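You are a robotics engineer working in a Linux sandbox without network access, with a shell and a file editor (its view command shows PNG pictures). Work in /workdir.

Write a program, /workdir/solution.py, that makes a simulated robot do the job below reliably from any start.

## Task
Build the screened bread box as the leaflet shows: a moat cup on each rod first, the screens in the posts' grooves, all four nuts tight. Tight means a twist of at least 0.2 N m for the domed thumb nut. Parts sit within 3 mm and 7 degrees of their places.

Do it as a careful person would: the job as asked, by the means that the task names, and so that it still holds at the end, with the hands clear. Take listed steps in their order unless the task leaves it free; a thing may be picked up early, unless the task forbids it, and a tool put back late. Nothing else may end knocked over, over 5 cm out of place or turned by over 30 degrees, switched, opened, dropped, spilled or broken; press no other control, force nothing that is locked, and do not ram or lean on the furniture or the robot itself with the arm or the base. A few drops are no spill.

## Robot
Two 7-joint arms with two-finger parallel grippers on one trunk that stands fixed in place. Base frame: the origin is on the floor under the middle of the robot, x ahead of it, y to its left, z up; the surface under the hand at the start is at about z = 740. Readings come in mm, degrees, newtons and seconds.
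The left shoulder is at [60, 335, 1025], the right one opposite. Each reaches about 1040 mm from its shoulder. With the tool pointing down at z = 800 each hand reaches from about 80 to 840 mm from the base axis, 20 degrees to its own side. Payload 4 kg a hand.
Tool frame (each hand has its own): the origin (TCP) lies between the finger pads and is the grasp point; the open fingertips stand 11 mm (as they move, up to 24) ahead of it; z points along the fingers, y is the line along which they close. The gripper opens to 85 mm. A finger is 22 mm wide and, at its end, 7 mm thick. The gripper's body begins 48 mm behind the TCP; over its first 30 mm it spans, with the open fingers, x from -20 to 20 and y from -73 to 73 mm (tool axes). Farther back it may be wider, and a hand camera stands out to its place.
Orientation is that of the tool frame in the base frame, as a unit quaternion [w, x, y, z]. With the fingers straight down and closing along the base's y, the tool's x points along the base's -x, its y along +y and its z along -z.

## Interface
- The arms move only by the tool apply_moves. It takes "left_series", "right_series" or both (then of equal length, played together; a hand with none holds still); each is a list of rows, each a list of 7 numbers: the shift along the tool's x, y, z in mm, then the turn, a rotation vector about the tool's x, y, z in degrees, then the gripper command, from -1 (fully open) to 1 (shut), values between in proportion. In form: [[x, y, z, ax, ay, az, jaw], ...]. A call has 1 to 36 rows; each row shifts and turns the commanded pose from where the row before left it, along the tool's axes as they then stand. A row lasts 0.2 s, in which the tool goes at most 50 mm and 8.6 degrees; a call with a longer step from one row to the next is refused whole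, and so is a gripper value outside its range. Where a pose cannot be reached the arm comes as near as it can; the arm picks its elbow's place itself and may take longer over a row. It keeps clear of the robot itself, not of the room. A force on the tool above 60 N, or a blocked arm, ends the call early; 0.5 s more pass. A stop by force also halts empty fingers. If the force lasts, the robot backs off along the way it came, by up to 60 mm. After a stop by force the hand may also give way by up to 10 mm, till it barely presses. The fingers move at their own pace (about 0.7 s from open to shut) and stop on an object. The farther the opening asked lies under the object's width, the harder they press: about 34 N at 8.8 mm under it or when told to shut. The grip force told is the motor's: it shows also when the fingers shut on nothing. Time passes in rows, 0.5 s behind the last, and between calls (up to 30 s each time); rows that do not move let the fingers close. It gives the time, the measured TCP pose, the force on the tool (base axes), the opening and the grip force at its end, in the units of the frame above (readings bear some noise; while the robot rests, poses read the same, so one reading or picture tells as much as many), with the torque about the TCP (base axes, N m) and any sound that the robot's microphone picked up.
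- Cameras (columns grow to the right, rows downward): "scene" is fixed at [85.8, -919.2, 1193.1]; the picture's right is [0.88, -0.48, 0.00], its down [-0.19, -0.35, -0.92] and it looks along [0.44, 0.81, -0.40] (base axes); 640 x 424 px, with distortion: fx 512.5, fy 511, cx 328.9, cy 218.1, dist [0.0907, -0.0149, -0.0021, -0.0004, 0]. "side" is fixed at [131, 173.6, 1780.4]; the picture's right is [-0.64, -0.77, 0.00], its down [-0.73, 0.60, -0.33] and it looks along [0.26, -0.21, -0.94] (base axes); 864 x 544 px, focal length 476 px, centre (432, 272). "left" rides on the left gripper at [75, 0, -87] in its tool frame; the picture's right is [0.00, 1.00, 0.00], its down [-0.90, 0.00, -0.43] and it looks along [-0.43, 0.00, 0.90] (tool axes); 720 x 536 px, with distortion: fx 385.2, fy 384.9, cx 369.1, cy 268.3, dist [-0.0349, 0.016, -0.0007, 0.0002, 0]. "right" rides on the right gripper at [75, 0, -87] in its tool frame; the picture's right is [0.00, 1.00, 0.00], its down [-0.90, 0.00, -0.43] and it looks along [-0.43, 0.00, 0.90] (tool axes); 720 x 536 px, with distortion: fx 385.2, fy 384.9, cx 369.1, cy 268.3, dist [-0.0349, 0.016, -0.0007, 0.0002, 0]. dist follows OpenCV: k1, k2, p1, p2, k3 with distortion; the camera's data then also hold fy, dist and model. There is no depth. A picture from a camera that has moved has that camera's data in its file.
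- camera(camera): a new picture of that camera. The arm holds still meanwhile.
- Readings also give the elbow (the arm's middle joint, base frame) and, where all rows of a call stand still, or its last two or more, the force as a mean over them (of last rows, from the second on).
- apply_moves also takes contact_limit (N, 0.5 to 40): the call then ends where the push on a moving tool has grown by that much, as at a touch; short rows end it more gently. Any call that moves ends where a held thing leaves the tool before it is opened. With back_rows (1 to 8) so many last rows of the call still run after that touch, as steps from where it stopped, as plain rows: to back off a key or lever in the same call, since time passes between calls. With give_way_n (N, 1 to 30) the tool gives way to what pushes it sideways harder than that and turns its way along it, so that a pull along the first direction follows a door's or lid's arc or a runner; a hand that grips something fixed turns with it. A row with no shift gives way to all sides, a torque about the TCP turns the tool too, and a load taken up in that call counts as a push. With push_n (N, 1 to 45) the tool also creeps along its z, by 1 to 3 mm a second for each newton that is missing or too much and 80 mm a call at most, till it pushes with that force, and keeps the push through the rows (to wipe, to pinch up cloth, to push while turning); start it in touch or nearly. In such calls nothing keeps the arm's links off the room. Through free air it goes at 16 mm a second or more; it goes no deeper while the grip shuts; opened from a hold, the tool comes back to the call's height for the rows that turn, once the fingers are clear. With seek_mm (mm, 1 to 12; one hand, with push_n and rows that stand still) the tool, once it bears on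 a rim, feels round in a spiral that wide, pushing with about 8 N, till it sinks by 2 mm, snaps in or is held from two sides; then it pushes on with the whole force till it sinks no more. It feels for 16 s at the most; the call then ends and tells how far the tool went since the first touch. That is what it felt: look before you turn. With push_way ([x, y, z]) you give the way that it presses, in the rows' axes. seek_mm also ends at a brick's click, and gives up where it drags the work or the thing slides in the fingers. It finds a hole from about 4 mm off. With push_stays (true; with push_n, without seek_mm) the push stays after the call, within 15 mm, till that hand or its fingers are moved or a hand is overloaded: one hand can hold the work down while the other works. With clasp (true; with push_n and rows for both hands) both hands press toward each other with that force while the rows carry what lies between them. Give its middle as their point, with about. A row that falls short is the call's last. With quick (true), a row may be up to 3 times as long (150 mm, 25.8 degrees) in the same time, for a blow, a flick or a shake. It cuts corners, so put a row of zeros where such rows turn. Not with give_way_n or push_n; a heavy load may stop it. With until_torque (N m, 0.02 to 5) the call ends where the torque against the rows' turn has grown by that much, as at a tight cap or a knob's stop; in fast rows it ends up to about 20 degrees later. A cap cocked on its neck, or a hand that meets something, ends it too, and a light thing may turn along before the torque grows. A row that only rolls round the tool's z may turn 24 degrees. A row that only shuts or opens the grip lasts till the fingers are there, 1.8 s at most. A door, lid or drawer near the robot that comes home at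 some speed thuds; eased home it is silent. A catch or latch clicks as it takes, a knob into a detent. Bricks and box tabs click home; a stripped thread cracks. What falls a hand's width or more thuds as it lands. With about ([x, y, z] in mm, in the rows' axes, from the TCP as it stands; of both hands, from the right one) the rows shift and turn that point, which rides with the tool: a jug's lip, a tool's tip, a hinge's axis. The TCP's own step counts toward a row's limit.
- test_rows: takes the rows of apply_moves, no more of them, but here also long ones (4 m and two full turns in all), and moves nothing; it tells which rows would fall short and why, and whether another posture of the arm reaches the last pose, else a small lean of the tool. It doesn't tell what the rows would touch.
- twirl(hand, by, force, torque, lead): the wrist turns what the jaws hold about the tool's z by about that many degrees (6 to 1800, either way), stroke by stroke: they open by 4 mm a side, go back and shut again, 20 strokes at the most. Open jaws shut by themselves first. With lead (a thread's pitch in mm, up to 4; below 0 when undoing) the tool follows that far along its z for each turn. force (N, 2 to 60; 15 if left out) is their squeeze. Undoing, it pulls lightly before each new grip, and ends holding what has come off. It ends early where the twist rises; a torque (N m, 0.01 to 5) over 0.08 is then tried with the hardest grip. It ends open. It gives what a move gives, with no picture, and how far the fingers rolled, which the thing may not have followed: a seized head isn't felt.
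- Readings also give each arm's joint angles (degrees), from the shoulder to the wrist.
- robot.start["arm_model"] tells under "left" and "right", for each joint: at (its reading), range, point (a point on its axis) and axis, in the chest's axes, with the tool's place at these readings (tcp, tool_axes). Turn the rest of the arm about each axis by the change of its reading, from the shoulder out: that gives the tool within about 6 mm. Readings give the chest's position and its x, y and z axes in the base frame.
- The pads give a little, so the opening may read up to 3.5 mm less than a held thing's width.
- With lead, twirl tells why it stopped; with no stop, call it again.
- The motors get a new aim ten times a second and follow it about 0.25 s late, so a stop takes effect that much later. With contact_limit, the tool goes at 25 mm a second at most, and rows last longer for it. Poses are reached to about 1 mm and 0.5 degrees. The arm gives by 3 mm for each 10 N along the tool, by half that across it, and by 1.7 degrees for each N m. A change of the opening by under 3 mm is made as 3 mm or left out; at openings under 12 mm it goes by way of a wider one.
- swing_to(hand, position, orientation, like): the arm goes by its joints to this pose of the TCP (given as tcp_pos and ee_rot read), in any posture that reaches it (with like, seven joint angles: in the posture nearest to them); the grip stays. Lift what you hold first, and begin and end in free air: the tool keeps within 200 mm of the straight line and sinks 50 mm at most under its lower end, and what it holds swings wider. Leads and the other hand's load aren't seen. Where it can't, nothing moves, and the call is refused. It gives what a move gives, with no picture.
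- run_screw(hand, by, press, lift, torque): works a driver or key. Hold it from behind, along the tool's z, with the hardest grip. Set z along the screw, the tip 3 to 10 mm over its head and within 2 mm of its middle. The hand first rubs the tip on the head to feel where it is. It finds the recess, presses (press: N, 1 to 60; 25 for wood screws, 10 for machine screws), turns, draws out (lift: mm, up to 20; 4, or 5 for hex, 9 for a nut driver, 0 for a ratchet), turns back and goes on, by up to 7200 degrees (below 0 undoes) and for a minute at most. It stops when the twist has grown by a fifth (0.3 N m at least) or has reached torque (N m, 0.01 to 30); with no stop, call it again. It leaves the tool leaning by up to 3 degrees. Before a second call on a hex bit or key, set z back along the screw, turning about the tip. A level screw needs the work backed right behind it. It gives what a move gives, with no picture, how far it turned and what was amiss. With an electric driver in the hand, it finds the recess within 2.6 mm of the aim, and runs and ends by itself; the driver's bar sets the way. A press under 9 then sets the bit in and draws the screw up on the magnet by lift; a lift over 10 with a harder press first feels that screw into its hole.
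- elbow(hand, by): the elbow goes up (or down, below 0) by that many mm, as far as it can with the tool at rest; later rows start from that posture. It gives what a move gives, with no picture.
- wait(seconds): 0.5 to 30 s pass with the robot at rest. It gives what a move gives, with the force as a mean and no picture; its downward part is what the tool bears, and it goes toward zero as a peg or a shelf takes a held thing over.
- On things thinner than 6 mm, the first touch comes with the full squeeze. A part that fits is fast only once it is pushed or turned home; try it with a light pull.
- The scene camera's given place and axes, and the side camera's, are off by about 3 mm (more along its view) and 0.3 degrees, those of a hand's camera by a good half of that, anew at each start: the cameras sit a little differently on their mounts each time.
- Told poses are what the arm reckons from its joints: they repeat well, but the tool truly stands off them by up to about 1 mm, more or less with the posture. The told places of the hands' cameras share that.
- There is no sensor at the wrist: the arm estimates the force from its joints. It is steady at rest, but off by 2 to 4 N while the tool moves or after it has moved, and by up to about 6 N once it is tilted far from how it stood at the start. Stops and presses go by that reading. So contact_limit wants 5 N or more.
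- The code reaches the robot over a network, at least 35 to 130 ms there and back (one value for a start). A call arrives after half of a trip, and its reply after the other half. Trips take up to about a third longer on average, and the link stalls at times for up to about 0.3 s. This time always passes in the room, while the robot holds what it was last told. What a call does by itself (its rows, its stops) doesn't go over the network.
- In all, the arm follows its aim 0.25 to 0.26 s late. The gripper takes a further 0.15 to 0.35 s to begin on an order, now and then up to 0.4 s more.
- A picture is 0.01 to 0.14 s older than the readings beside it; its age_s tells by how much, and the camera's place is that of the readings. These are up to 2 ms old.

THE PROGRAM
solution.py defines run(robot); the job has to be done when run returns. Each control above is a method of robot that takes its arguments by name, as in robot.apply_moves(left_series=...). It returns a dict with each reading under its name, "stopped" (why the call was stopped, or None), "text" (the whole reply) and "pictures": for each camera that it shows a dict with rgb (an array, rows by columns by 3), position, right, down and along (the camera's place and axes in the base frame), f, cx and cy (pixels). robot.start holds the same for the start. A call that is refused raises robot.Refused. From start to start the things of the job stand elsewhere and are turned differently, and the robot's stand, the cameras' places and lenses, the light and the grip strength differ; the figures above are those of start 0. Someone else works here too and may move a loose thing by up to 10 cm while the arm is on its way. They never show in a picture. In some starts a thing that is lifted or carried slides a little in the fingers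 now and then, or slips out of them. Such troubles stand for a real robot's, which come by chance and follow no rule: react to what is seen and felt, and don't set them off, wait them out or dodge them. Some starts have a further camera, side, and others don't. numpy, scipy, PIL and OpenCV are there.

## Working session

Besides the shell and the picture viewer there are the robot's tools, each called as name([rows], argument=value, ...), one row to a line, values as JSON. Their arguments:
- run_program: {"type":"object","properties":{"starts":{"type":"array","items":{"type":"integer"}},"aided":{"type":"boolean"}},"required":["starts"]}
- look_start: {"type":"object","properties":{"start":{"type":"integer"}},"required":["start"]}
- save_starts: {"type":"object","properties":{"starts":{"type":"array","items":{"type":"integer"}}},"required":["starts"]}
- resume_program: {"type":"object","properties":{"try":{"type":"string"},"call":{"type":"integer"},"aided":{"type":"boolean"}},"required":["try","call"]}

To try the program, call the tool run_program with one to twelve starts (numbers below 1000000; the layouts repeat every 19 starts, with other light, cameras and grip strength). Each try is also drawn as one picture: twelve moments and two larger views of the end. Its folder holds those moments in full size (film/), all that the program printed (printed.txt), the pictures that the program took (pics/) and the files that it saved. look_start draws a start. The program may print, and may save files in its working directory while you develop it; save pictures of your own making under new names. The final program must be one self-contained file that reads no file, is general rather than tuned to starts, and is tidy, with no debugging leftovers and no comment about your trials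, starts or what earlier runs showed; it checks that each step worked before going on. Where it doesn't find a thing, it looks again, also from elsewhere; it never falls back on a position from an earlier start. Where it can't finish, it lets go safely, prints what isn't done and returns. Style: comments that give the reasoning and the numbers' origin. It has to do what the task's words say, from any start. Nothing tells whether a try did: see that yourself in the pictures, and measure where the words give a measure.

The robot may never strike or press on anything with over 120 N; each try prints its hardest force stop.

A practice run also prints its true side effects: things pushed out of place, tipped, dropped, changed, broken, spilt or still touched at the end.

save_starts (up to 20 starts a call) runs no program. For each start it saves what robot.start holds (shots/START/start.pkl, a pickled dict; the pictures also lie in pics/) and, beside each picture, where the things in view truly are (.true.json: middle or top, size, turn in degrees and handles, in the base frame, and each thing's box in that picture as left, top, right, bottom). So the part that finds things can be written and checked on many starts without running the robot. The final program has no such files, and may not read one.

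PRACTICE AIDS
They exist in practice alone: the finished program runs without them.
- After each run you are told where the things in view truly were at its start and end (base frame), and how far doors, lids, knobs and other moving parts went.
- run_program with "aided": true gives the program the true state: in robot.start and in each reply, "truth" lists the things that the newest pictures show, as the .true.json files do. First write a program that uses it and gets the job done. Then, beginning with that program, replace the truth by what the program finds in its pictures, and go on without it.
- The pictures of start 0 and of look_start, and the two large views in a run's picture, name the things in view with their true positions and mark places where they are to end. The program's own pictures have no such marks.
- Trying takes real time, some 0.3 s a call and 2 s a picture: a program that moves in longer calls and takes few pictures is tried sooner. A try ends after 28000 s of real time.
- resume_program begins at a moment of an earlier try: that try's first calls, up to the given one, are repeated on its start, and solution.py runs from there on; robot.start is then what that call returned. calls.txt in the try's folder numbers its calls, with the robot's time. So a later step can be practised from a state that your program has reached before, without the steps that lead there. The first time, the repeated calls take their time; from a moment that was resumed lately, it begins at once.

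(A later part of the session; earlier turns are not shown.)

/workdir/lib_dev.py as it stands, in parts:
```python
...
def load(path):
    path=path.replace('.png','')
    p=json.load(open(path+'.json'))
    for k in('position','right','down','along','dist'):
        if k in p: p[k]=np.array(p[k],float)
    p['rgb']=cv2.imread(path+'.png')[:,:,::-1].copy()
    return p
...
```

View /workdir/v1.png

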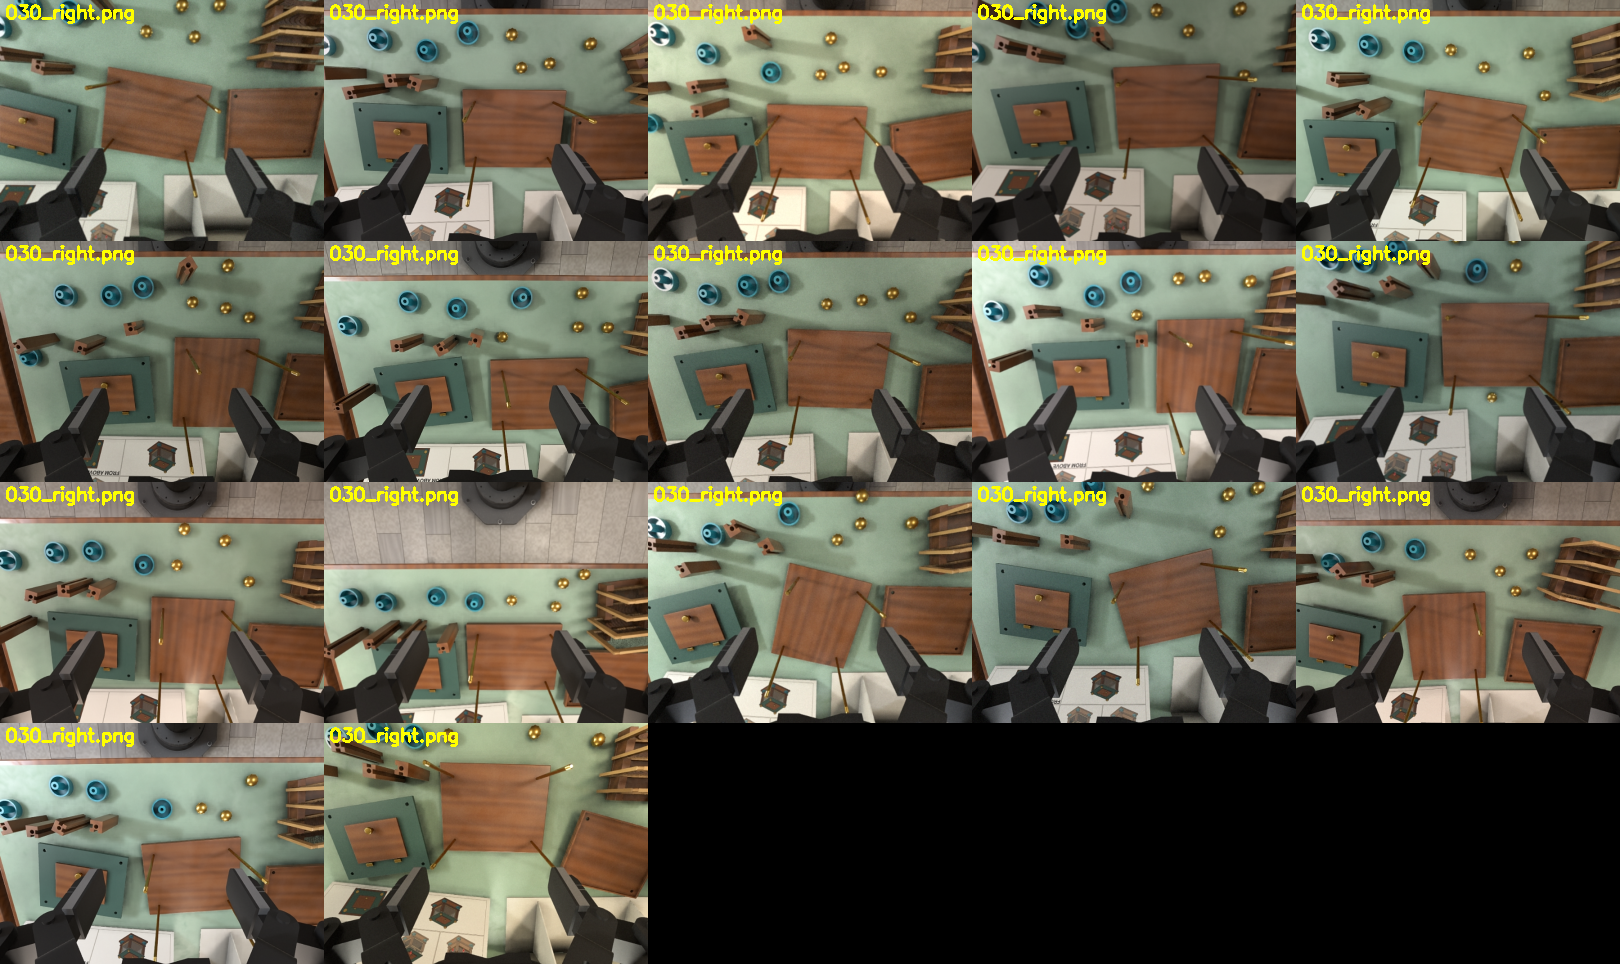

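```bash
cd /workdir && ls && ls src exp runs && cat src/a_geo.py
```

```text
base.py
exp
kin_test.py
lib_dev.py
mk.sh
mont.py
pics
rec.py
runs
shots
solution.py
src
start0
t.py
truths.txt
v1.png
v2.png
xkin.py
xstart.py
exp:
cup.py
cup2.py
floor.py
floor2.py
nut.py
post.py
scr.py
survey.py

runs:
002_start0
003_start0
004_start0
005_start0
006_start0
007_start0
007_start1
007_start12
007_start4
008_start0
009_start0
010_start0
011_start0
012_start0
013_start0
014_start0
015_start0
016_start0
017_start0
018_start20
018_start21
018_start22
018_start24
018_start25
018_start26
018_start27
018_start28
018_start29
018_start30
019_start23
019_start31
019_start33
019_start34
019_start35
019_start36
019_start37

src:
a_geo.py
c_arm.py
"""Builds the screened bread box: cups, floor, posts, screens, roof, nuts.

Lengths are in mm and angles in degrees, in the base frame unless a comment says otherwise.
Every part goes the same way: find it, plan grip and path, look again from close by, take it,
line it up with its seat as both hand cameras see it, feel it down, let go, and look at the result.
"""
import itertools

import cv2
import numpy as np
from scipy.spatial.transform import Rotation

X, Y, Z = np.eye(3)


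class Trouble(Exception):
    """A step did not work out; the text says what was seen or felt."""


# ------------------------------------------------------------------ poses (4 x 4 matrices)

def shift(x=0.0, y=0.0, z=0.0):
    pose = np.eye(4)
    pose[:3, 3] = x, y, z
    return pose


def turn(axis, degrees=1.0):
    """The rotation by the rotation vector axis * degrees."""
    pose = np.eye(4)
    pose[:3, :3] = Rotation.from_rotvec(np.radians(np.multiply(axis, degrees))).as_matrix()
    return pose


def frame(origin, x, z):
    """The pose at origin whose z axis is z and whose x axis is as near to x as can be."""
    z = unit(z)
    y = unit(np.cross(z, x))
    pose = shift(*origin)
    pose[:3, :3] = np.column_stack([np.cross(y, z), y, z])
    return pose


def unit(v):
    return v / np.maximum(np.linalg.norm(v, axis=-1, keepdims=True), 1e-9)


def inv(pose):
    return np.linalg.inv(pose)


def moved(pose, points):
    return points @ pose[:3, :3].T + pose[:3, 3]


def upright(position, yaw):
    return shift(*position) @ turn(Z, yaw)


def downward(yaw, lean=0.0):
    """The tool pointing down, then leaning so that it points toward the bearing yaw.
    With a lean above 0 the hand camera is on the low side."""
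    return turn(Z, yaw) @ turn(Y, 180 - lean)


def yaw_of(pose):
    return np.degrees(np.arctan2(pose[1, 0], pose[0, 0]))


def tilt_of(pose):
    return np.degrees(np.arccos(np.clip(pose[2, 2], -1, 1)))


def wrap(angle, period=360):
    return (angle + period / 2) % period - period / 2


def at_height(pose, z):
    return shift(z=z - pose[2, 3]) @ pose


def difference(pose, other):
    """The shift and the rotation vector (base axes) that lead from other to pose."""
    spin = Rotation.from_matrix(pose[:3, :3] @ other[:3, :3].T).as_rotvec(degrees=True)
    return np.r_[pose[:3, 3] - other[:3, 3], spin]


def nudged(pose, change):
    """The reverse of difference: pose, shifted and turned about its own origin."""
    result = turn(change[3:]) @ pose
    result[:3, 3] = pose[:3, 3] + change[:3]
    return result


def steps(start, end, mm, degrees):
    """Poses on the straight way from start to end, at most mm and degrees apart."""
    change = difference(end, start)
    count = int(max(np.linalg.norm(change[:3]) / mm, np.linalg.norm(change[3:]) / degrees)) + 1
    return [nudged(start, change * k / count) for k in range(1, count + 1)]


# ------------------------------------------------------------------ boxes
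# A box is a 5 x 3 array: its middle, its three axes and its half sizes.

def box(x, y, z):
    """The box that spans the given ranges; a single number stands for plus and minus it."""
    ranges = np.array([(-r, r) if np.isscalar(r) else r for r in (x, y, z)], float)
    return np.vstack([ranges.mean(1), np.eye(3), abs(ranges[:, 1] - ranges[:, 0]) / 2])


def beam(a, b, half_width, half_depth):
    """The box along the line from a to b."""
    a, b = np.asarray(a, float), np.asarray(b, float)
    along = unit(b - a)
    across = unit(np.cross(along, np.cross(X + 1e-3 * Y, along)))
    size = np.broadcast_arrays(half_width, half_depth, np.linalg.norm(b - a, axis=-1) / 2)
    return np.stack([(a + b) / 2, across, np.cross(along, across), along, np.stack(size, -1)], -2)


def placed(poses, boxes):
    """The boxes carried to a pose, or to each of many."""
    poses, boxes = np.asarray(poses)[..., None, :, :], np.asarray(boxes)
    result = boxes @ np.swapaxes(poses[..., :3, :3], -1, -2)
    result[..., 0, :] += poses[..., :3, 3]
    result[..., 4, :] = boxes[:, 4]
    return result


def clearance(moving, fixed, cap=40.0):
    """For each set of boxes in moving, the least gap to a fixed box (separating axis test)."""
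    flat = moving.reshape(-1, 5, 3)
    local = np.einsum('kij,nkj->nki', fixed[:, 1:4], flat[:, None, 0] - fixed[:, 0])
    apart = np.linalg.norm(np.maximum(abs(local) - fixed[:, 4], 0), axis=2)
    i, k = np.nonzero(apart - np.linalg.norm(flat[:, 4], axis=1)[:, None] < cap)
    a, b = flat[i], fixed[k]
    crossed = np.cross(a[:, 1:4, None], b[:, None, 1:4]).reshape(-1, 9, 3)
    axes = np.concatenate([a[:, 1:4], b[:, 1:4], unit(crossed)], 1)
    gap = abs(axes @ (a[:, 0] - b[:, 0])[..., None])
    for each in a, b:
        gap -= abs(axes @ each[:, 1:4].transpose(0, 2, 1)) @ each[:, 4, :, None]
    least = np.full(len(flat), cap)
    np.minimum.at(least, i, gap.max((1, 2), initial=-cap))
    return least.reshape(moving.shape[:-2]).min(-1)


def hidden(eye, points, boxes):
    """Which points have a box between themselves and the eye. The boxes count as a little
    smaller than they are, so that none hides the edges on its own near side."""
    start = np.einsum('kij,kj->ki', boxes[:, 1:4], eye - boxes[:, 0])
    way = np.einsum('kij,nj->nki', boxes[:, 1:4], points - eye) + 1e-9
    half = np.copysign(np.maximum(boxes[:, 4] - 0.15, 0), way)
    enter, leave = ((-half - start) / way).max(2), ((half - start) / way).min(2)
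    return ((enter < leave) & (enter < 1) & (leave > 0.1)).any(1)
```

```bash
cd /workdir && cat src/c_arm.py && cat exp/survey.py rec.py lib_dev.py mont.py
```

```text
# ------------------------------------------------------------------ the robot

CAMERA = frame((75, 0, -87), Y, np.array([-0.4309, 0, 0.9024]))   # in the tool frame, as told
HOME = np.array([-25.0, 12, 0, 80, 0, 88, 0])   # joints: hand high, drawn in, off to its own side
FULL_OPENING = 85.0
TRUNK = box((-200, 110), 230, (0, 1000))


def fingertip(opening):
    """How far the fingertips stand ahead of the TCP. They swing on 57 mm links: the told
    11 mm when open, 24 mm when nearly shut."""
    return np.sqrt(57 ** 2 - (opening / 2 - 5.4) ** 2) - 32.7


def finger_boxes(opening):
    tip, half = fingertip(opening), opening / 2
    boxes = []
    for s in 1, -1:
        boxes += [box(11, (s * half, s * (half + 7)), (tip - 37, tip)),
                  box(11, (s * half, s * (half + 12)), (tip - 37, tip - 8))]
    return np.array(boxes)


def hand_boxes(opening):
    """The hand behind the finger pads: told sizes, and outlines measured in pictures of it."""
    tip, half, knuckle = fingertip(opening), opening / 2, 63 + opening / 8.5
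    boxes = [box(20, knuckle, (-78, -48)), box(38, 38, (-170, -78)),       # knuckles, body
             box((62, 100), 16, (-115, -78)), box((38, 75), 16, (-128, -98)),   # camera, bracket
             box((-53, -28), 18, (-120, -78)), box((0, 85), 45, (-170, -133)),  # plug, wrist housing
             box(44, 44, (-350, -170))]
    for s in 1, -1:
        boxes += [box(19, (s * (half + 1), s * (half + 22)), (tip - 56, tip - 37)),
                  beam((0, s * (half + 22), tip - 45), (0, s * (knuckle - 6), -55), 14, 8)]
    return np.array(boxes)


class Chain:
    """The joints of one arm, reckoned for many postures at once."""

    def __init__(self, model, chest):
        self.at = np.array(model['at'], float)
        self.range = np.array(model['range'], float)
        self.points = moved(chest, np.array(model['point'], float))
        self.axes = unit(np.array(model['axis'], float)) @ chest[:3, :3].T
        x, _, z = np.array(model['tool_axes'], float)
        self.tool = chest @ frame(model['tcp'], x, z)

    def forward(self, joints):
        """The tool's poses, and the points and axes of the joints."""
        angles = np.radians(joints - self.at)[:, :, None, None]
        pose = np.tile(np.eye(4), (len(joints), 1, 1))
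        points, axes = np.empty((2, len(joints), 7, 3))
        for k, (point, axis) in enumerate(zip(self.points, self.axes)):
            points[:, k] = pose[:, :3, :3] @ point + pose[:, :3, 3]
            axes[:, k] = pose[:, :3, :3] @ axis
            cross = np.cross(np.eye(3), axis)
            pose[:, :3, :3] = pose[:, :3, :3] @ (np.eye(3) + np.sin(angles[:, k]) * cross
                                                 + (1 - np.cos(angles[:, k])) * (cross @ cross))
            pose[:, :3, 3] = points[:, k] - pose[:, :3, :3] @ point
        return pose @ self.tool, points, axes

    def toward(self, joints, goal, damping=1e-3):
        """One least-motion step toward the goal, which is how the arm's own controller moves,
        and the miss before it (mm; a radian counts as 300 mm)."""
        pose, points, axes = self.forward(joints)
        spin = Rotation.from_matrix(goal[:3, :3] @ pose[:, :3, :3].transpose(0, 2, 1)).as_rotvec()
        miss = np.concatenate([(goal[:3, 3] - pose[:, :3, 3]) / 300, spin], 1)
        columns = np.concatenate([np.cross(axes, pose[:, None, :3, 3] - points) / 300, axes], 2)
        square = columns.transpose(0, 2, 1) @ columns + damping * np.eye(6)
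        step = (columns @ np.linalg.solve(square, miss[..., None]))[..., 0]
        step /= np.maximum(1, 2 * abs(step).max(1, keepdims=True))
        return joints + np.degrees(step), 300 * np.linalg.norm(miss, axis=1)

    def ease(self, joints):
        """Degrees left to the nearest joint limit, or to the upright upper arm, near which
        the shoulder would have to spin."""
        room = np.minimum(joints - self.range[:, 0], self.range[:, 1] - joints).min(-1)
        return np.minimum(room, joints[..., 1] + 3)

    def postures(self, goal):
        """A spread of postures for a pose, with shoulder and wrist bent the same way as at
        home, so that a swing between any two needs no flip."""
        low, high = (-100, 10, -130, 60, -90, 40, -170), (70, 80, 130, 110, 90, 100, 170)
        joints = np.random.default_rng(0).uniform(low, high, (70, 7))
        for damping in [3e-2] * 10 + [1e-4] * 10:
            joints, miss = self.toward(joints, goal, damping)
        joints = wrap(joints)
        return joints[(miss < 1) & (self.ease(joints) > 3) & (joints[:, 5] > 0) & (abs(joints[:, 0]) < 125)]

    def follow(self, joints, poses):
        """The postures that the arm would pass along the poses, and the least ease on the way."""
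        trace, ease = [], self.ease(joints)
        for goal in poses:
            for _ in range(3):
                joints, miss = self.toward(joints, goal)
            ease = np.minimum(ease, np.where(miss < 2, self.ease(joints), -miss))
            trace.append(joints)
        return np.array(trace), ease

    def links(self, joints):
        """Forearm and upper arm (its outer two thirds) as boxes 90 mm thick."""
        _, points, _ = self.forward(joints)
        shoulder, elbow, wrist = points[:, 1], points[:, 3], points[:, 5]
        return np.stack([beam(elbow, wrist, 45, 45), beam((2 * shoulder + elbow) / 3, elbow, 45, 45)], 1)


class Arm:
    """One arm: its readings, its moves and its camera."""

    def __init__(self, robot, name, state):
        self.robot, self.name, self.state = robot, name, state
        x, _, z = np.array(state['chest axes'], float)
        self.chain = Chain(state['arm_model'][name], frame(state['chest position'], x, z))
        self.side = 1 if name == 'left' else -1
        self.aim = self.pose             # the commanded pose, from which rows are counted
        self.opening = self.width        # the commanded opening
        self.mount = np.eye(4)           # how the camera truly sits, against its told place
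        self.other = None

    @property
    def pose(self):
        w, x, y, z = self.state[self.name + '_ee_rot']
        pose = shift(*self.state[self.name + '_tcp_pos'])
        pose[:3, :3] = Rotation.from_quat([x, y, z, w]).as_matrix()
        return pose

    @property
    def joints(self):
        return np.array(self.state[self.name + '_joint angles'], float)

    @property
    def width(self):
        return min(self.state[self.name + '_width'], FULL_OPENING)

    def boxes(self):
        hand = placed(self.pose, np.concatenate([finger_boxes(self.width), hand_boxes(self.width)]))
        return np.concatenate([hand, self.chain.links(self.joints[None])[0]])

    def call(self, control, **arguments):
        reply = getattr(self.robot, control)(**arguments)
        self.state.update(reply)
        return reply['stopped']

    def move(self, *goals, opening=None, mm=40, degrees=8, touch=None):
        """Goes straight from goal to goal; with touch, only until the push has grown by so many
        newtons. Returns why it stopped early, or None."""
        if opening is not None:
            self.opening = opening
        poses = [self.aim]
        for goal in goals:
            poses += steps(poses[-1], goal, mm, degrees)
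        rows = [[*map(float, difference(inv(a) @ b, np.eye(4))), 1 - 2 * float(self.opening) / FULL_OPENING]
                for a, b in zip(poses, poses[1:])]
        limit = {} if touch is None else {'contact_limit': touch}
        for first in range(0, len(rows), 36):
            stopped = self.call('apply_moves', **{self.name + '_series': rows[first:first + 36]}, **limit)
            if stopped:
                self.aim = self.pose
                if 'line' in stopped:    # the commanded pose stays on the rows' line
                    fine = [p for a, b in zip(poses, poses[1:]) for p in steps(a, b, 0.2, 0.2)]
                    self.aim = min(fine, key=lambda p: np.linalg.norm(difference(p, self.aim)))
                return stopped
        self.aim = poses[-1]
        return None

    def go(self, *goals, **options):
        """A move through free air, which has to arrive."""
        stopped = self.move(*goals, **options)
        miss = difference(self.pose, self.aim)
        if stopped or np.linalg.norm(miss[:3]) > 5 or np.linalg.norm(miss[3:]) > 3:
            self.aim = self.pose
            raise Trouble(f'the {self.name} hand did not arrive: {stopped or miss.round(1)}')

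    def grip(self, opening):
        self.move(self.aim, opening=opening)

    def swing(self, joints):
        """Goes by the joints to a posture; in two halves where the whole swing is refused."""
        goal = self.chain.forward(joints[None])[0][0]
        x, y, z, w = map(float, Rotation.from_matrix(goal[:3, :3]).as_quat())
        try:
            stopped = self.call('swing_to', hand=self.name, position=goal[:3, 3].tolist(),
                                orientation=[w, x, y, z], like=joints.tolist())
        except self.robot.Refused as refusal:
            if abs(joints - self.joints).max() < 25:
                raise Trouble(f'the {self.name} arm cannot swing: {refusal}')
            self.swing((self.joints + joints) / 2)
            return self.swing(joints)
        self.aim = self.pose if stopped else goal
        if stopped:
            raise Trouble(f'the {self.name} arm was stopped in a swing: {stopped}')
VIEWS = [(400, 330, 1150, 0, -10), (400, 60, 1150, 0, -10), (450, 20, 1120, 80, 0),
         (560, 60, 1160, 170, -25), (560, 330, 1160, 180, -25), (500, 400, 1120, 260, 0)]
import time
def run(robot):
    state=dict(robot.start); arms=[Arm(robot,n,state) for n in('left','right')]
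    t0=time.time()
    for a in arms:
        p=a.pose; p[:3,3]=min(p[0,3],480),a.side*max(a.side*p[1,3],200),max(p[2,3],1080)
        a.go(at_height(a.pose,max(1030,a.pose[2,3])),p)
    for a in arms:
        a.swing(HOME)
    t1=time.time()
    for a in arms:
        P=[shift(x,a.side*y,z)@downward(a.side*yaw,lean)@shift(*-CAMERA[:3,3]) for x,y,z,yaw,lean in VIEWS]
        q=a.chain.postures(P[0]); fine=[p for u,v in zip(P,P[1:]) for p in steps(u,v,30,6)]
        tr,e=a.chain.follow(q,fine); k=np.argmax(e)
        a.swing(q[k])
        for p in P: a.go(p); robot.camera(camera=a.name)
        d=np.abs(a.joints-tr[-1,k]).max()
        a.swing(HOME)
    print(round(e[k]),round(d),round(t1-t0),round(time.time()-t1),state['clock'])

# ---- development recorder (not part of the final program) ----
import pickle as _pk
class _Rec:
    def __init__(s,r):
        s._r=r; s.start=r.start; s.Refused=r.Refused; s.log=[('start',{},s._slim(r.start))]
    def _slim(s,d):
        d=dict(d); d['pictures']={c:{k:v for k,v in p.items() if k!='rgb'} for c,p in d.get('pictures',{}).items()}; return d
    def __getattr__(s,n):
        f=getattr(s._r,n)
        def g(*a,**k):
            try: r=f(*a,**k)
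            except s.Refused as e:
                s.log.append((n,k,{'refused':str(e)})); raise
            s.log.append((n,k,s._slim(r))); return r
        return g
_run=run
def run(robot):
    r=_Rec(robot)
    try: _run(r)
    finally: _pk.dump(r.log,open('log.pkl','wb'))
import json,pickle,glob,numpy as np
def truth(s):
    T={}
    for f in sorted(glob.glob(f'/workdir/shots/{s}/pics/*.true.json')):
        for t in json.load(open(f))['things']:
            T[(t['name'],tuple(t['centre']))]=t
    return [T[k] for k in sorted(T)]
def start(s): return pickle.load(open(f'/workdir/shots/{s}/start.pkl','rb'))
import cv2
def load(path):
    path=path.replace('.png','')
    p=json.load(open(path+'.json'))
    for k in('position','right','down','along','dist'):
        if k in p: p[k]=np.array(p[k],float)
    p['rgb']=cv2.imread(path+'.png')[:,:,::-1].copy()
    return p
def proj(p,X):
    X=np.asarray(X,float); d=X-p['position']
    z=d@p['along']; x=d@p['right']/z; y=d@p['down']/z
    k1,k2,p1,p2,k3=p.get('dist',[0]*5)
    r2=x*x+y*y; k=1+r2*(k1+r2*(k2+r2*k3))
    xd=x*k+2*p1*x*y+p2*(r2+2*x*x); yd=y*k+p1*(r2+2*y*y)+2*p2*x*y
    return np.stack([p['f']*xd+p['cx'],p.get('fy',p['f'])*yd+p['cy']],-1)
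def ortho(p,c,half,res,yaw=0,grid=None,U=None,V=None):
    hx,hy=(half,half) if np.isscalar(half) else half
    a=np.radians(yaw)
    if U is None: U=np.array([np.cos(a),np.sin(a),0]); V=np.array([np.sin(a),-np.cos(a),0])
    u=np.arange(-hx,hx+1e-6,1/res); v=np.arange(-hy,hy+1e-6,1/res)
    X=np.array(c,float)+u[None,:,None]*np.array(U)+v[:,None,None]*np.array(V)
    uv=proj(p,X).astype(np.float32)
    im=cv2.remap(p['rgb'][:,:,::-1],uv[...,0],uv[...,1],cv2.INTER_CUBIC)
    if grid:
        ov=im.copy()
        for g in np.arange(-(hx//grid)*grid,hx+1e-6,grid): cv2.line(ov,(int(round((g+hx)*res)),0),(int(round((g+hx)*res)),9999),(0,255,255) if g else (0,0,255),1)
        for g in np.arange(-(hy//grid)*grid,hy+1e-6,grid): cv2.line(ov,(0,int(round((g+hy)*res))),(9999,int(round((g+hy)*res))),(0,255,255) if g else (0,0,255),1)
        im=cv2.addWeighted(im,.7,ov,.3,0)
    return im
def ray(p,uv):
    K=np.array([[p['f'],0,p['cx']],[0,p.get('fy',p['f']),p['cy']],[0,0,1]])
    x,y=cv2.undistortPoints(np.array([[uv]],float),K,np.array(p.get('dist',[0]*5),float))[0,0]
    d=x*p['right']+y*p['down']+p['along']; return d/np.linalg.norm(d)
def onz(p,uv,z):
    d=ray(p,uv); return p['position']+d*(z-p['position'][2])/d[2]
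def tri(*obs):
    A=np.zeros((3,3));b=np.zeros(3)
    for p,uv in obs:
        d=ray(p,uv);M=np.eye(3)-np.outer(d,d);A+=M;b+=M@p['position']
    return np.linalg.solve(A,b)
import sys,cv2,numpy as np
# usage: mont.py out cols scale files...
out,cols,sc=sys.argv[1],int(sys.argv[2]),float(sys.argv[3])
ims=[]
for f in sys.argv[4:]:
    i=cv2.imread(f)
    i=cv2.resize(i,None,fx=sc,fy=sc,interpolation=cv2.INTER_CUBIC if sc>1 else cv2.INTER_AREA)
    cv2.putText(i,f.split('/')[-1],(5,18),0,0.6,(0,255,255),2); ims.append(i)
H=max(i.shape[0] for i in ims);W=max(i.shape[1] for i in ims)
rows=-(-len(ims)//cols)
M=np.zeros((rows*H,cols*W,3),np.uint8)
for k,i in enumerate(ims): M[k//cols*H:k//cols*H+i.shape[0],k%cols*W:k%cols*W+i.shape[1]]=i
cv2.imwrite(out,M)
```

View /workdir/start0/pics/000_scene.png

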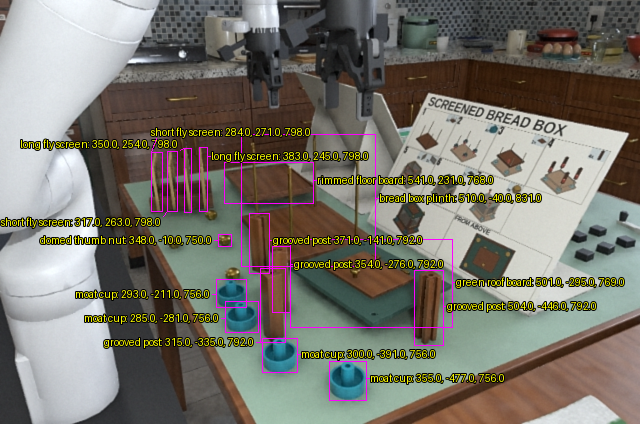

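```bash
cd /workdir && ls runs/018_start20 runs/018_start20/pics && python mont.py v1.png 3 0.8 runs/018_start20/pics/0*_left.png && head -40 truths.txt
```

```text
runs/018_start20:
calls.txt
film
film.png
log.pkl
pics
printed.txt
solution.py

runs/018_start20/pics:
000_left.json
000_left.png
000_right.json
000_right.png
000_scene.json
000_scene.png
000_side.json
000_side.png
010_left.json
010_left.png
012_left.json
012_left.png
015_left.json
015_left.png
017_left.json
017_left.png
020_left.json
020_left.png
022_left.json
022_left.png
028_right.json
028_right.png
030_right.json
030_right.png
033_right.json
033_right.png
035_right.json
035_right.png
038_right.json
038_right.png
040_right.json
040_right.png
--- 0 ['scene', 'right', 'left', 'side'] [518.6, 163.0, 983.9] [464.2, -283.2, 1050.8] [0.1, 0.1, 1024.8] [  85.8 -919.2 1193.1]
    bread box plinth [510.0, -40.0, 831.0] [236.0, 196.0, 181.0] -90.0 
    domed thumb nut [348.0, -10.0, 750.0] [26.0, 25.0, 20.0] -51.0 
    green roof board [501.0, -295.0, 769.0] [211.0, 171.0, 14.0] -81.0 
    grooved post [315.0, -335.0, 792.0] [22.0, 22.0, 105.0] 7.0 
    grooved post [354.0, -276.0, 792.0] [22.0, 22.0, 105.0] 65.0 
    grooved post [371.0, -141.0, 792.0] [22.0, 22.0, 105.0] -62.0 
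    grooved post [504.0, -446.0, 792.0] [22.0, 22.0, 105.0] -178.0 
    long fly screen [350.0, 254.0, 798.0] [166.0, 6.0, 104.0] -105.0 
    long fly screen [383.0, 245.0, 798.0] [166.0, 6.0, 104.0] -105.0 
    moat cup [285.0, -281.0, 756.0] [46.0, 46.0, 32.0] -95.0 
    moat cup [293.0, -211.0, 756.0] [46.0, 46.0, 32.0] -91.0 
    moat cup [300.0, -391.0, 756.0] [46.0, 46.0, 32.0] -90.0 
    moat cup [355.0, -477.0, 756.0] [46.0, 46.0, 32.0] 70.0 
    rimmed floor board [541.0, 231.0, 768.0] [211.0, 171.0, 13.0] -94.0 
    short fly screen [284.0, 271.0, 798.0] [126.0, 6.0, 104.0] -105.0 
    short fly screen [317.0, 263.0, 798.0] [126.0, 6.0, 104.0] -105.0 
--- 1 ['scene', 'right', 'left', 'side'] [535.7, 89.7, 1020.1] [556.8, -464.4, 995.7] [-0.1, -0.2, 1024.8] [ 131.6  755.7 1229.3]
    bread box plinth [503.0, -88.0, 831.0] [236.0, 196.0, 181.0] -100.0 
    domed thumb nut [266.0, -27.0, 750.0] [26.0, 25.0, 20.0] 69.0 
    green roof board [528.0, -383.0, 769.0] [211.0, 171.0, 14.0] -104.0 
    grooved post [274.0, -175.0, 792.0] [22.0, 22.0, 105.0] -64.0 
    grooved post [368.0, -345.0, 792.0] [22.0, 22.0, 105.0] 3.0 
    grooved post [390.0, -279.0, 792.0] [22.0, 22.0, 105.0] 71.0 
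    grooved post [391.0, -507.0, 792.0] [22.0, 22.0, 105.0] 178.0 
    long fly screen [339.0, 203.0, 798.0] [166.0, 6.0, 104.0] -94.0 
    long fly screen [373.0, 201.0, 798.0] [166.0, 6.0, 104.0] -94.0 
    moat cup [266.0, -343.0, 756.0] [46.0, 46.0, 32.0] -91.0 
    moat cup [279.0, -257.0, 756.0] [46.0, 46.0, 32.0] -101.0 
    moat cup [280.0, -526.0, 756.0] [46.0, 46.0, 32.0] -54.0 
    moat cup [304.0, -418.0, 756.0] [46.0, 46.0, 32.0] -94.0 
    rimmed floor board [516.0, 186.0, 768.0] [211.0, 171.0, 13.0] -88.0 
    short fly screen [271.0, 207.0, 798.0] [126.0, 6.0, 104.0] -94.0 
    short fly screen [305.0, 205.0, 798.0] [126.0, 6.0, 104.0] -94.0 
--- 2 ['scene', 'right', 'left', 'side'] [419.8, 187.0, 1071.4] [513.3, -178.2, 1040.7] [-0.1, -0.0, 1024.9] [ 271.6 -902.1 1249.9]
    bread box plinth [536.0, -7.0, 831.0] [236.0, 196.0, 181.0] -91.0 
    domed thumb nut [382.0, 70.0, 750.0] [26.0, 25.0, 20.0] 30.0 
    green roof board [555.0, -268.0, 769.0] [211.0, 171.0, 14.0] -93.0 
    grooved post [400.0, -356.0, 792.0] [22.0, 22.0, 105.0] 172.0 
    grooved post [414.0, -233.0, 792.0] [22.0, 22.0, 105.0] 94.0 
```

View /workdir/v1.png

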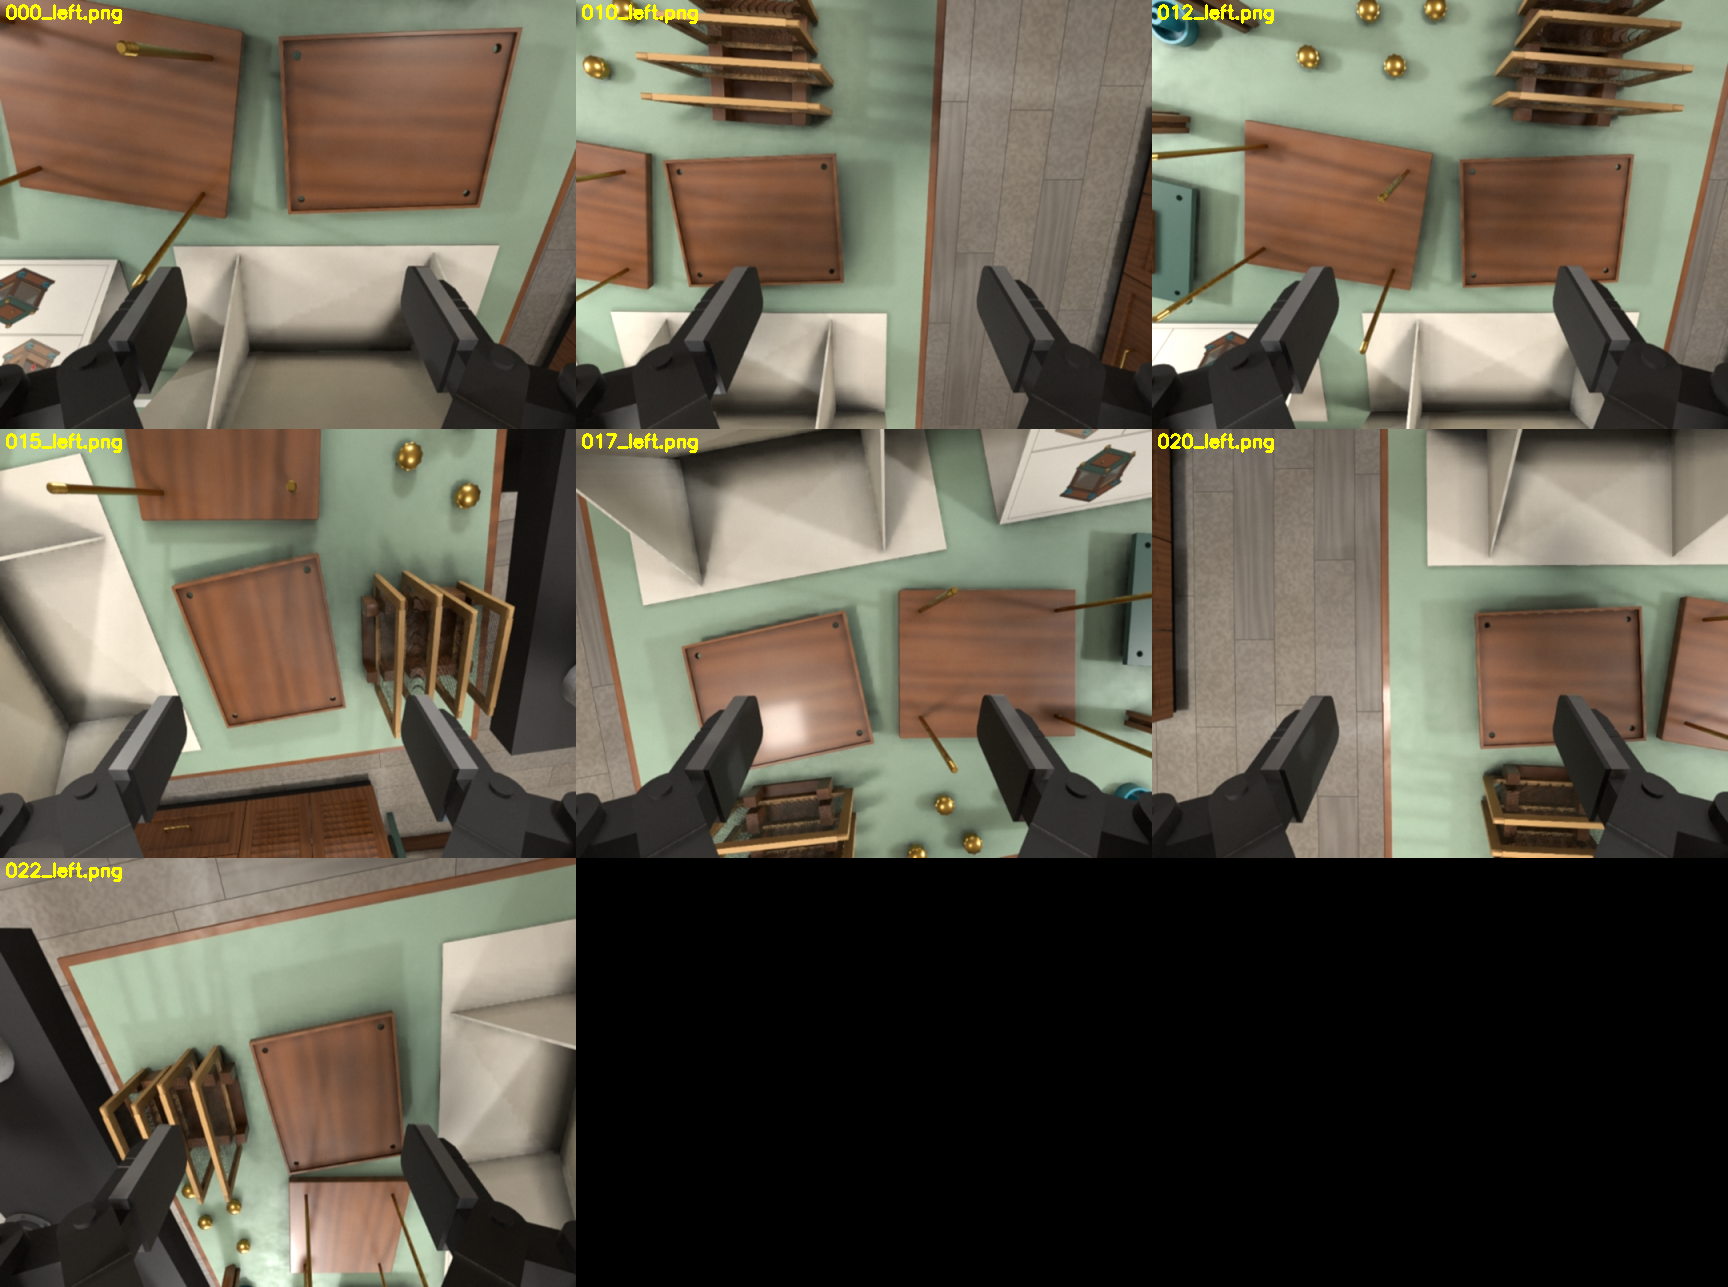

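```bash
cd /workdir && python mont.py v1.png 3 0.8 runs/018_start20/pics/0[234]*_right.png && ls runs/015_start0/pics runs/016_start0/pics runs/017_start0/pics runs/008_start0/pics runs/011_start0/pics runs/013_start0/pics | grep -v json | tr '\n' ' '; python - <<'E'
import pickle
L=pickle.load(open('/workdir/runs/018_start20/log.pkl','rb'))
for n,k,r in L:
    if n=='camera':
        print(r.keys()); print(r['pictures']); print(r['truth']); break
E
```

```text
runs/008_start0/pics: 000_left.png 000_right.png 000_scene.png 000_side.png 006_right.png 009_right.png 012_right.png 017_right.png 023_right.png 027_right.png 032_right.png 035_right.png 038_right.png 043_right.png 045_right.png 052_right.png 055_right.png  runs/011_start0/pics: 098_right.png 106_right.png 108_right.png 110_right.png 113_right.png 117_right.png 119_right.png 121_left.png 122_scene.png 124_right.png 125_left.png  runs/013_start0/pics: 129_left.png 131_right.png 133_right.png 135_right.png 136_left.png 138_right.png 139_left.png 142_right.png 144_right.png 145_left.png 147_right.png 149_right.png 151_right.png 153_right.png 154_left.png 156_right.png 160_right.png  runs/015_start0/pics: 162_right.png 168_right.png 171_right.png 177_right.png 180_right.png 183_right.png 185_right.png 187_right.png 190_right.png 193_right.png 197_right.png 201_right.png 206_right.png 209_right.png 212_right.png 214_right.png 216_right.png 218_right.png 221_right.png 223_right.png 225_right.png 227_right.png 230_right.png 235_right.png 238_right.png 243_right.png 246_right.png 249_right.png 251_right.png 253_right.png 255_right.png 258_right.png 260_right.png 262_right.png 264_right.png 267_right.png 272_right.png 275_right.png 280_right.png 283_right.png 286_right.png 288_right.png 290_right.png 292_right.png 295_right.png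  runs/016_start0/pics: 297_right.png 304_left.png 308_left.png 314_left.png 315_right.png 318_right.png 320_right.png 322_right.png 324_right.png 326_right.png 329_right.png 331_right.png 333_right.png 336_left.png 341_left.png 344_left.png 350_left.png 351_right.png 354_right.png 357_right.png 359_right.png 361_right.png 363_right.png 366_right.png 368_right.png 370_right.png 373_left.png 377_left.png 381_left.png 387_left.png 388_right.png 391_right.png 393_right.png 395_right.png 398_right.png 400_right.png 402_right.png 404_right.png 406_right.png 409_left.png 414_left.png 417_left.png 423_left.png 424_right.png 427_right.png 430_right.png 432_right.png 435_left.png  runs/017_start0/pics: 000_left.png 000_right.png 000_scene.png 000_side.png 006_left.png 008_left.png 011_left.png 018_right.png 019_left.png 021_right.png 024_right.png 027_right.png 030_right.png 033_right.png dict_keys(['stopped', 'text', 'taken', 'truth', 'pictures'])
{'left': {'position': array([ 401.5,  329.8, 1151.2]), 'right': array([-0.0033,  1.    ,  0.0014]), 'down': array([0.9645, 0.0028, 0.264 ]), 'along': array([ 0.264 ,  0.0023, -0.9645]), 'f': 385.2, 'cx': 369.1, 'cy': 268.3, 'fy': 384.9, 'dist': array([-0.0349,  0.016 , -0.0007,  0.0002,  0.    ]), 'model': 'radial', 'age_s': 0.045}}
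[{'name': 'bread box plinth', 'centre': [503.0, -89.0, 831.0], 'size': [236.0, 196.0, 181.0], 'yaw': -100.0, 'tilt': 0, 'foot_top_z': [740.0, 921.0]}, {'name': 'rimmed floor board', 'centre': [516.0, 186.0, 768.0], 'size': [211.0, 171.0, 13.0], 'yaw': -88.0, 'tilt': 0, 'foot_top_z': [762.0, 775.0]}, {'name': 'green roof board', 'centre': [528.0, -383.0, 769.0], 'size': [211.0, 171.0, 14.0], 'yaw': -104.0, 'tilt': 0, 'foot_top_z': [762.0, 776.0]}, {'name': 'moat cup', 'centre': [279.0, -257.0, 756.0], 'size': [46.0, 46.0, 32.0], 'yaw': -101.0, 'tilt': 0, 'foot_top_z': [740.0, 772.0]}, {'name': 'grooved post', 'centre': [273.0, -175.0, 792.0], 'size': [22.0, 22.0, 105.0], 'yaw': -64.0, 'tilt': 0, 'foot_top_z': [740.0, 845.0]}, {'name': 'moat cup', 'centre': [266.0, -343.0, 756.0], 'size': [46.0, 46.0, 32.0], 'yaw': -91.0, 'tilt': 0, 'foot_top_z': [740.0, 772.0]}, {'name': 'grooved post', 'centre': [389.0, -280.0, 792.0], 'size': [22.0, 22.0, 105.0], 'yaw': 71.0, 'tilt': 0, 'foot_top_z': [740.0, 845.0]}, {'name': 'moat cup', 'centre': [304.0, -418.0, 756.0], 'size': [46.0, 46.0, 32.0], 'yaw': -94.0, 'tilt': 0, 'foot_top_z': [740.0, 772.0]}, {'name': 'grooved post', 'centre': [368.0, -345.0, 792.0], 'size': [22.0, 22.0, 105.0], 'yaw': 3.0, 'tilt': 0, 'foot_top_z': [740.0, 845.0]}, {'name': 'moat cup', 'centre': [280.0, -526.0, 756.0], 'size': [46.0, 46.0, 32.0], 'yaw': -54.0, 'tilt': 0, 'foot_top_z': [740.0, 772.0]}, {'name': 'grooved post', 'centre': [391.0, -507.0, 792.0], 'size': [22.0, 22.0, 105.0], 'yaw': 178.0, 'tilt': 0, 'foot_top_z': [740.0, 845.0]}, {'name': 'long fly screen', 'centre': [373.0, 201.0, 798.0], 'size': [166.0, 6.0, 104.0], 'yaw': -94.0, 'tilt': 0, 'foot_top_z': [746.0, 850.0]}, {'name': 'long fly screen', 'centre': [339.0, 203.0, 798.0], 'size': [166.0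, 6.0, 104.0], 'yaw': -94.0, 'tilt': 0, 'foot_top_z': [746.0, 850.0]}, {'name': 'short fly screen', 'centre': [305.0, 205.0, 798.0], 'size': [126.0, 6.0, 104.0], 'yaw': -94.0, 'tilt': 0, 'foot_top_z': [746.0, 850.0]}, {'name': 'short fly screen', 'centre': [271.0, 207.0, 798.0], 'size': [126.0, 6.0, 104.0], 'yaw': -94.0, 'tilt': 0, 'foot_top_z': [746.0, 850.0]}, {'name': 'domed thumb nut', 'centre': [266.0, -27.0, 750.0], 'size': [26.0, 25.0, 20.0], 'yaw': 69.0, 'tilt': 0, 'foot_top_z': [740.0, 760.0]}]
```

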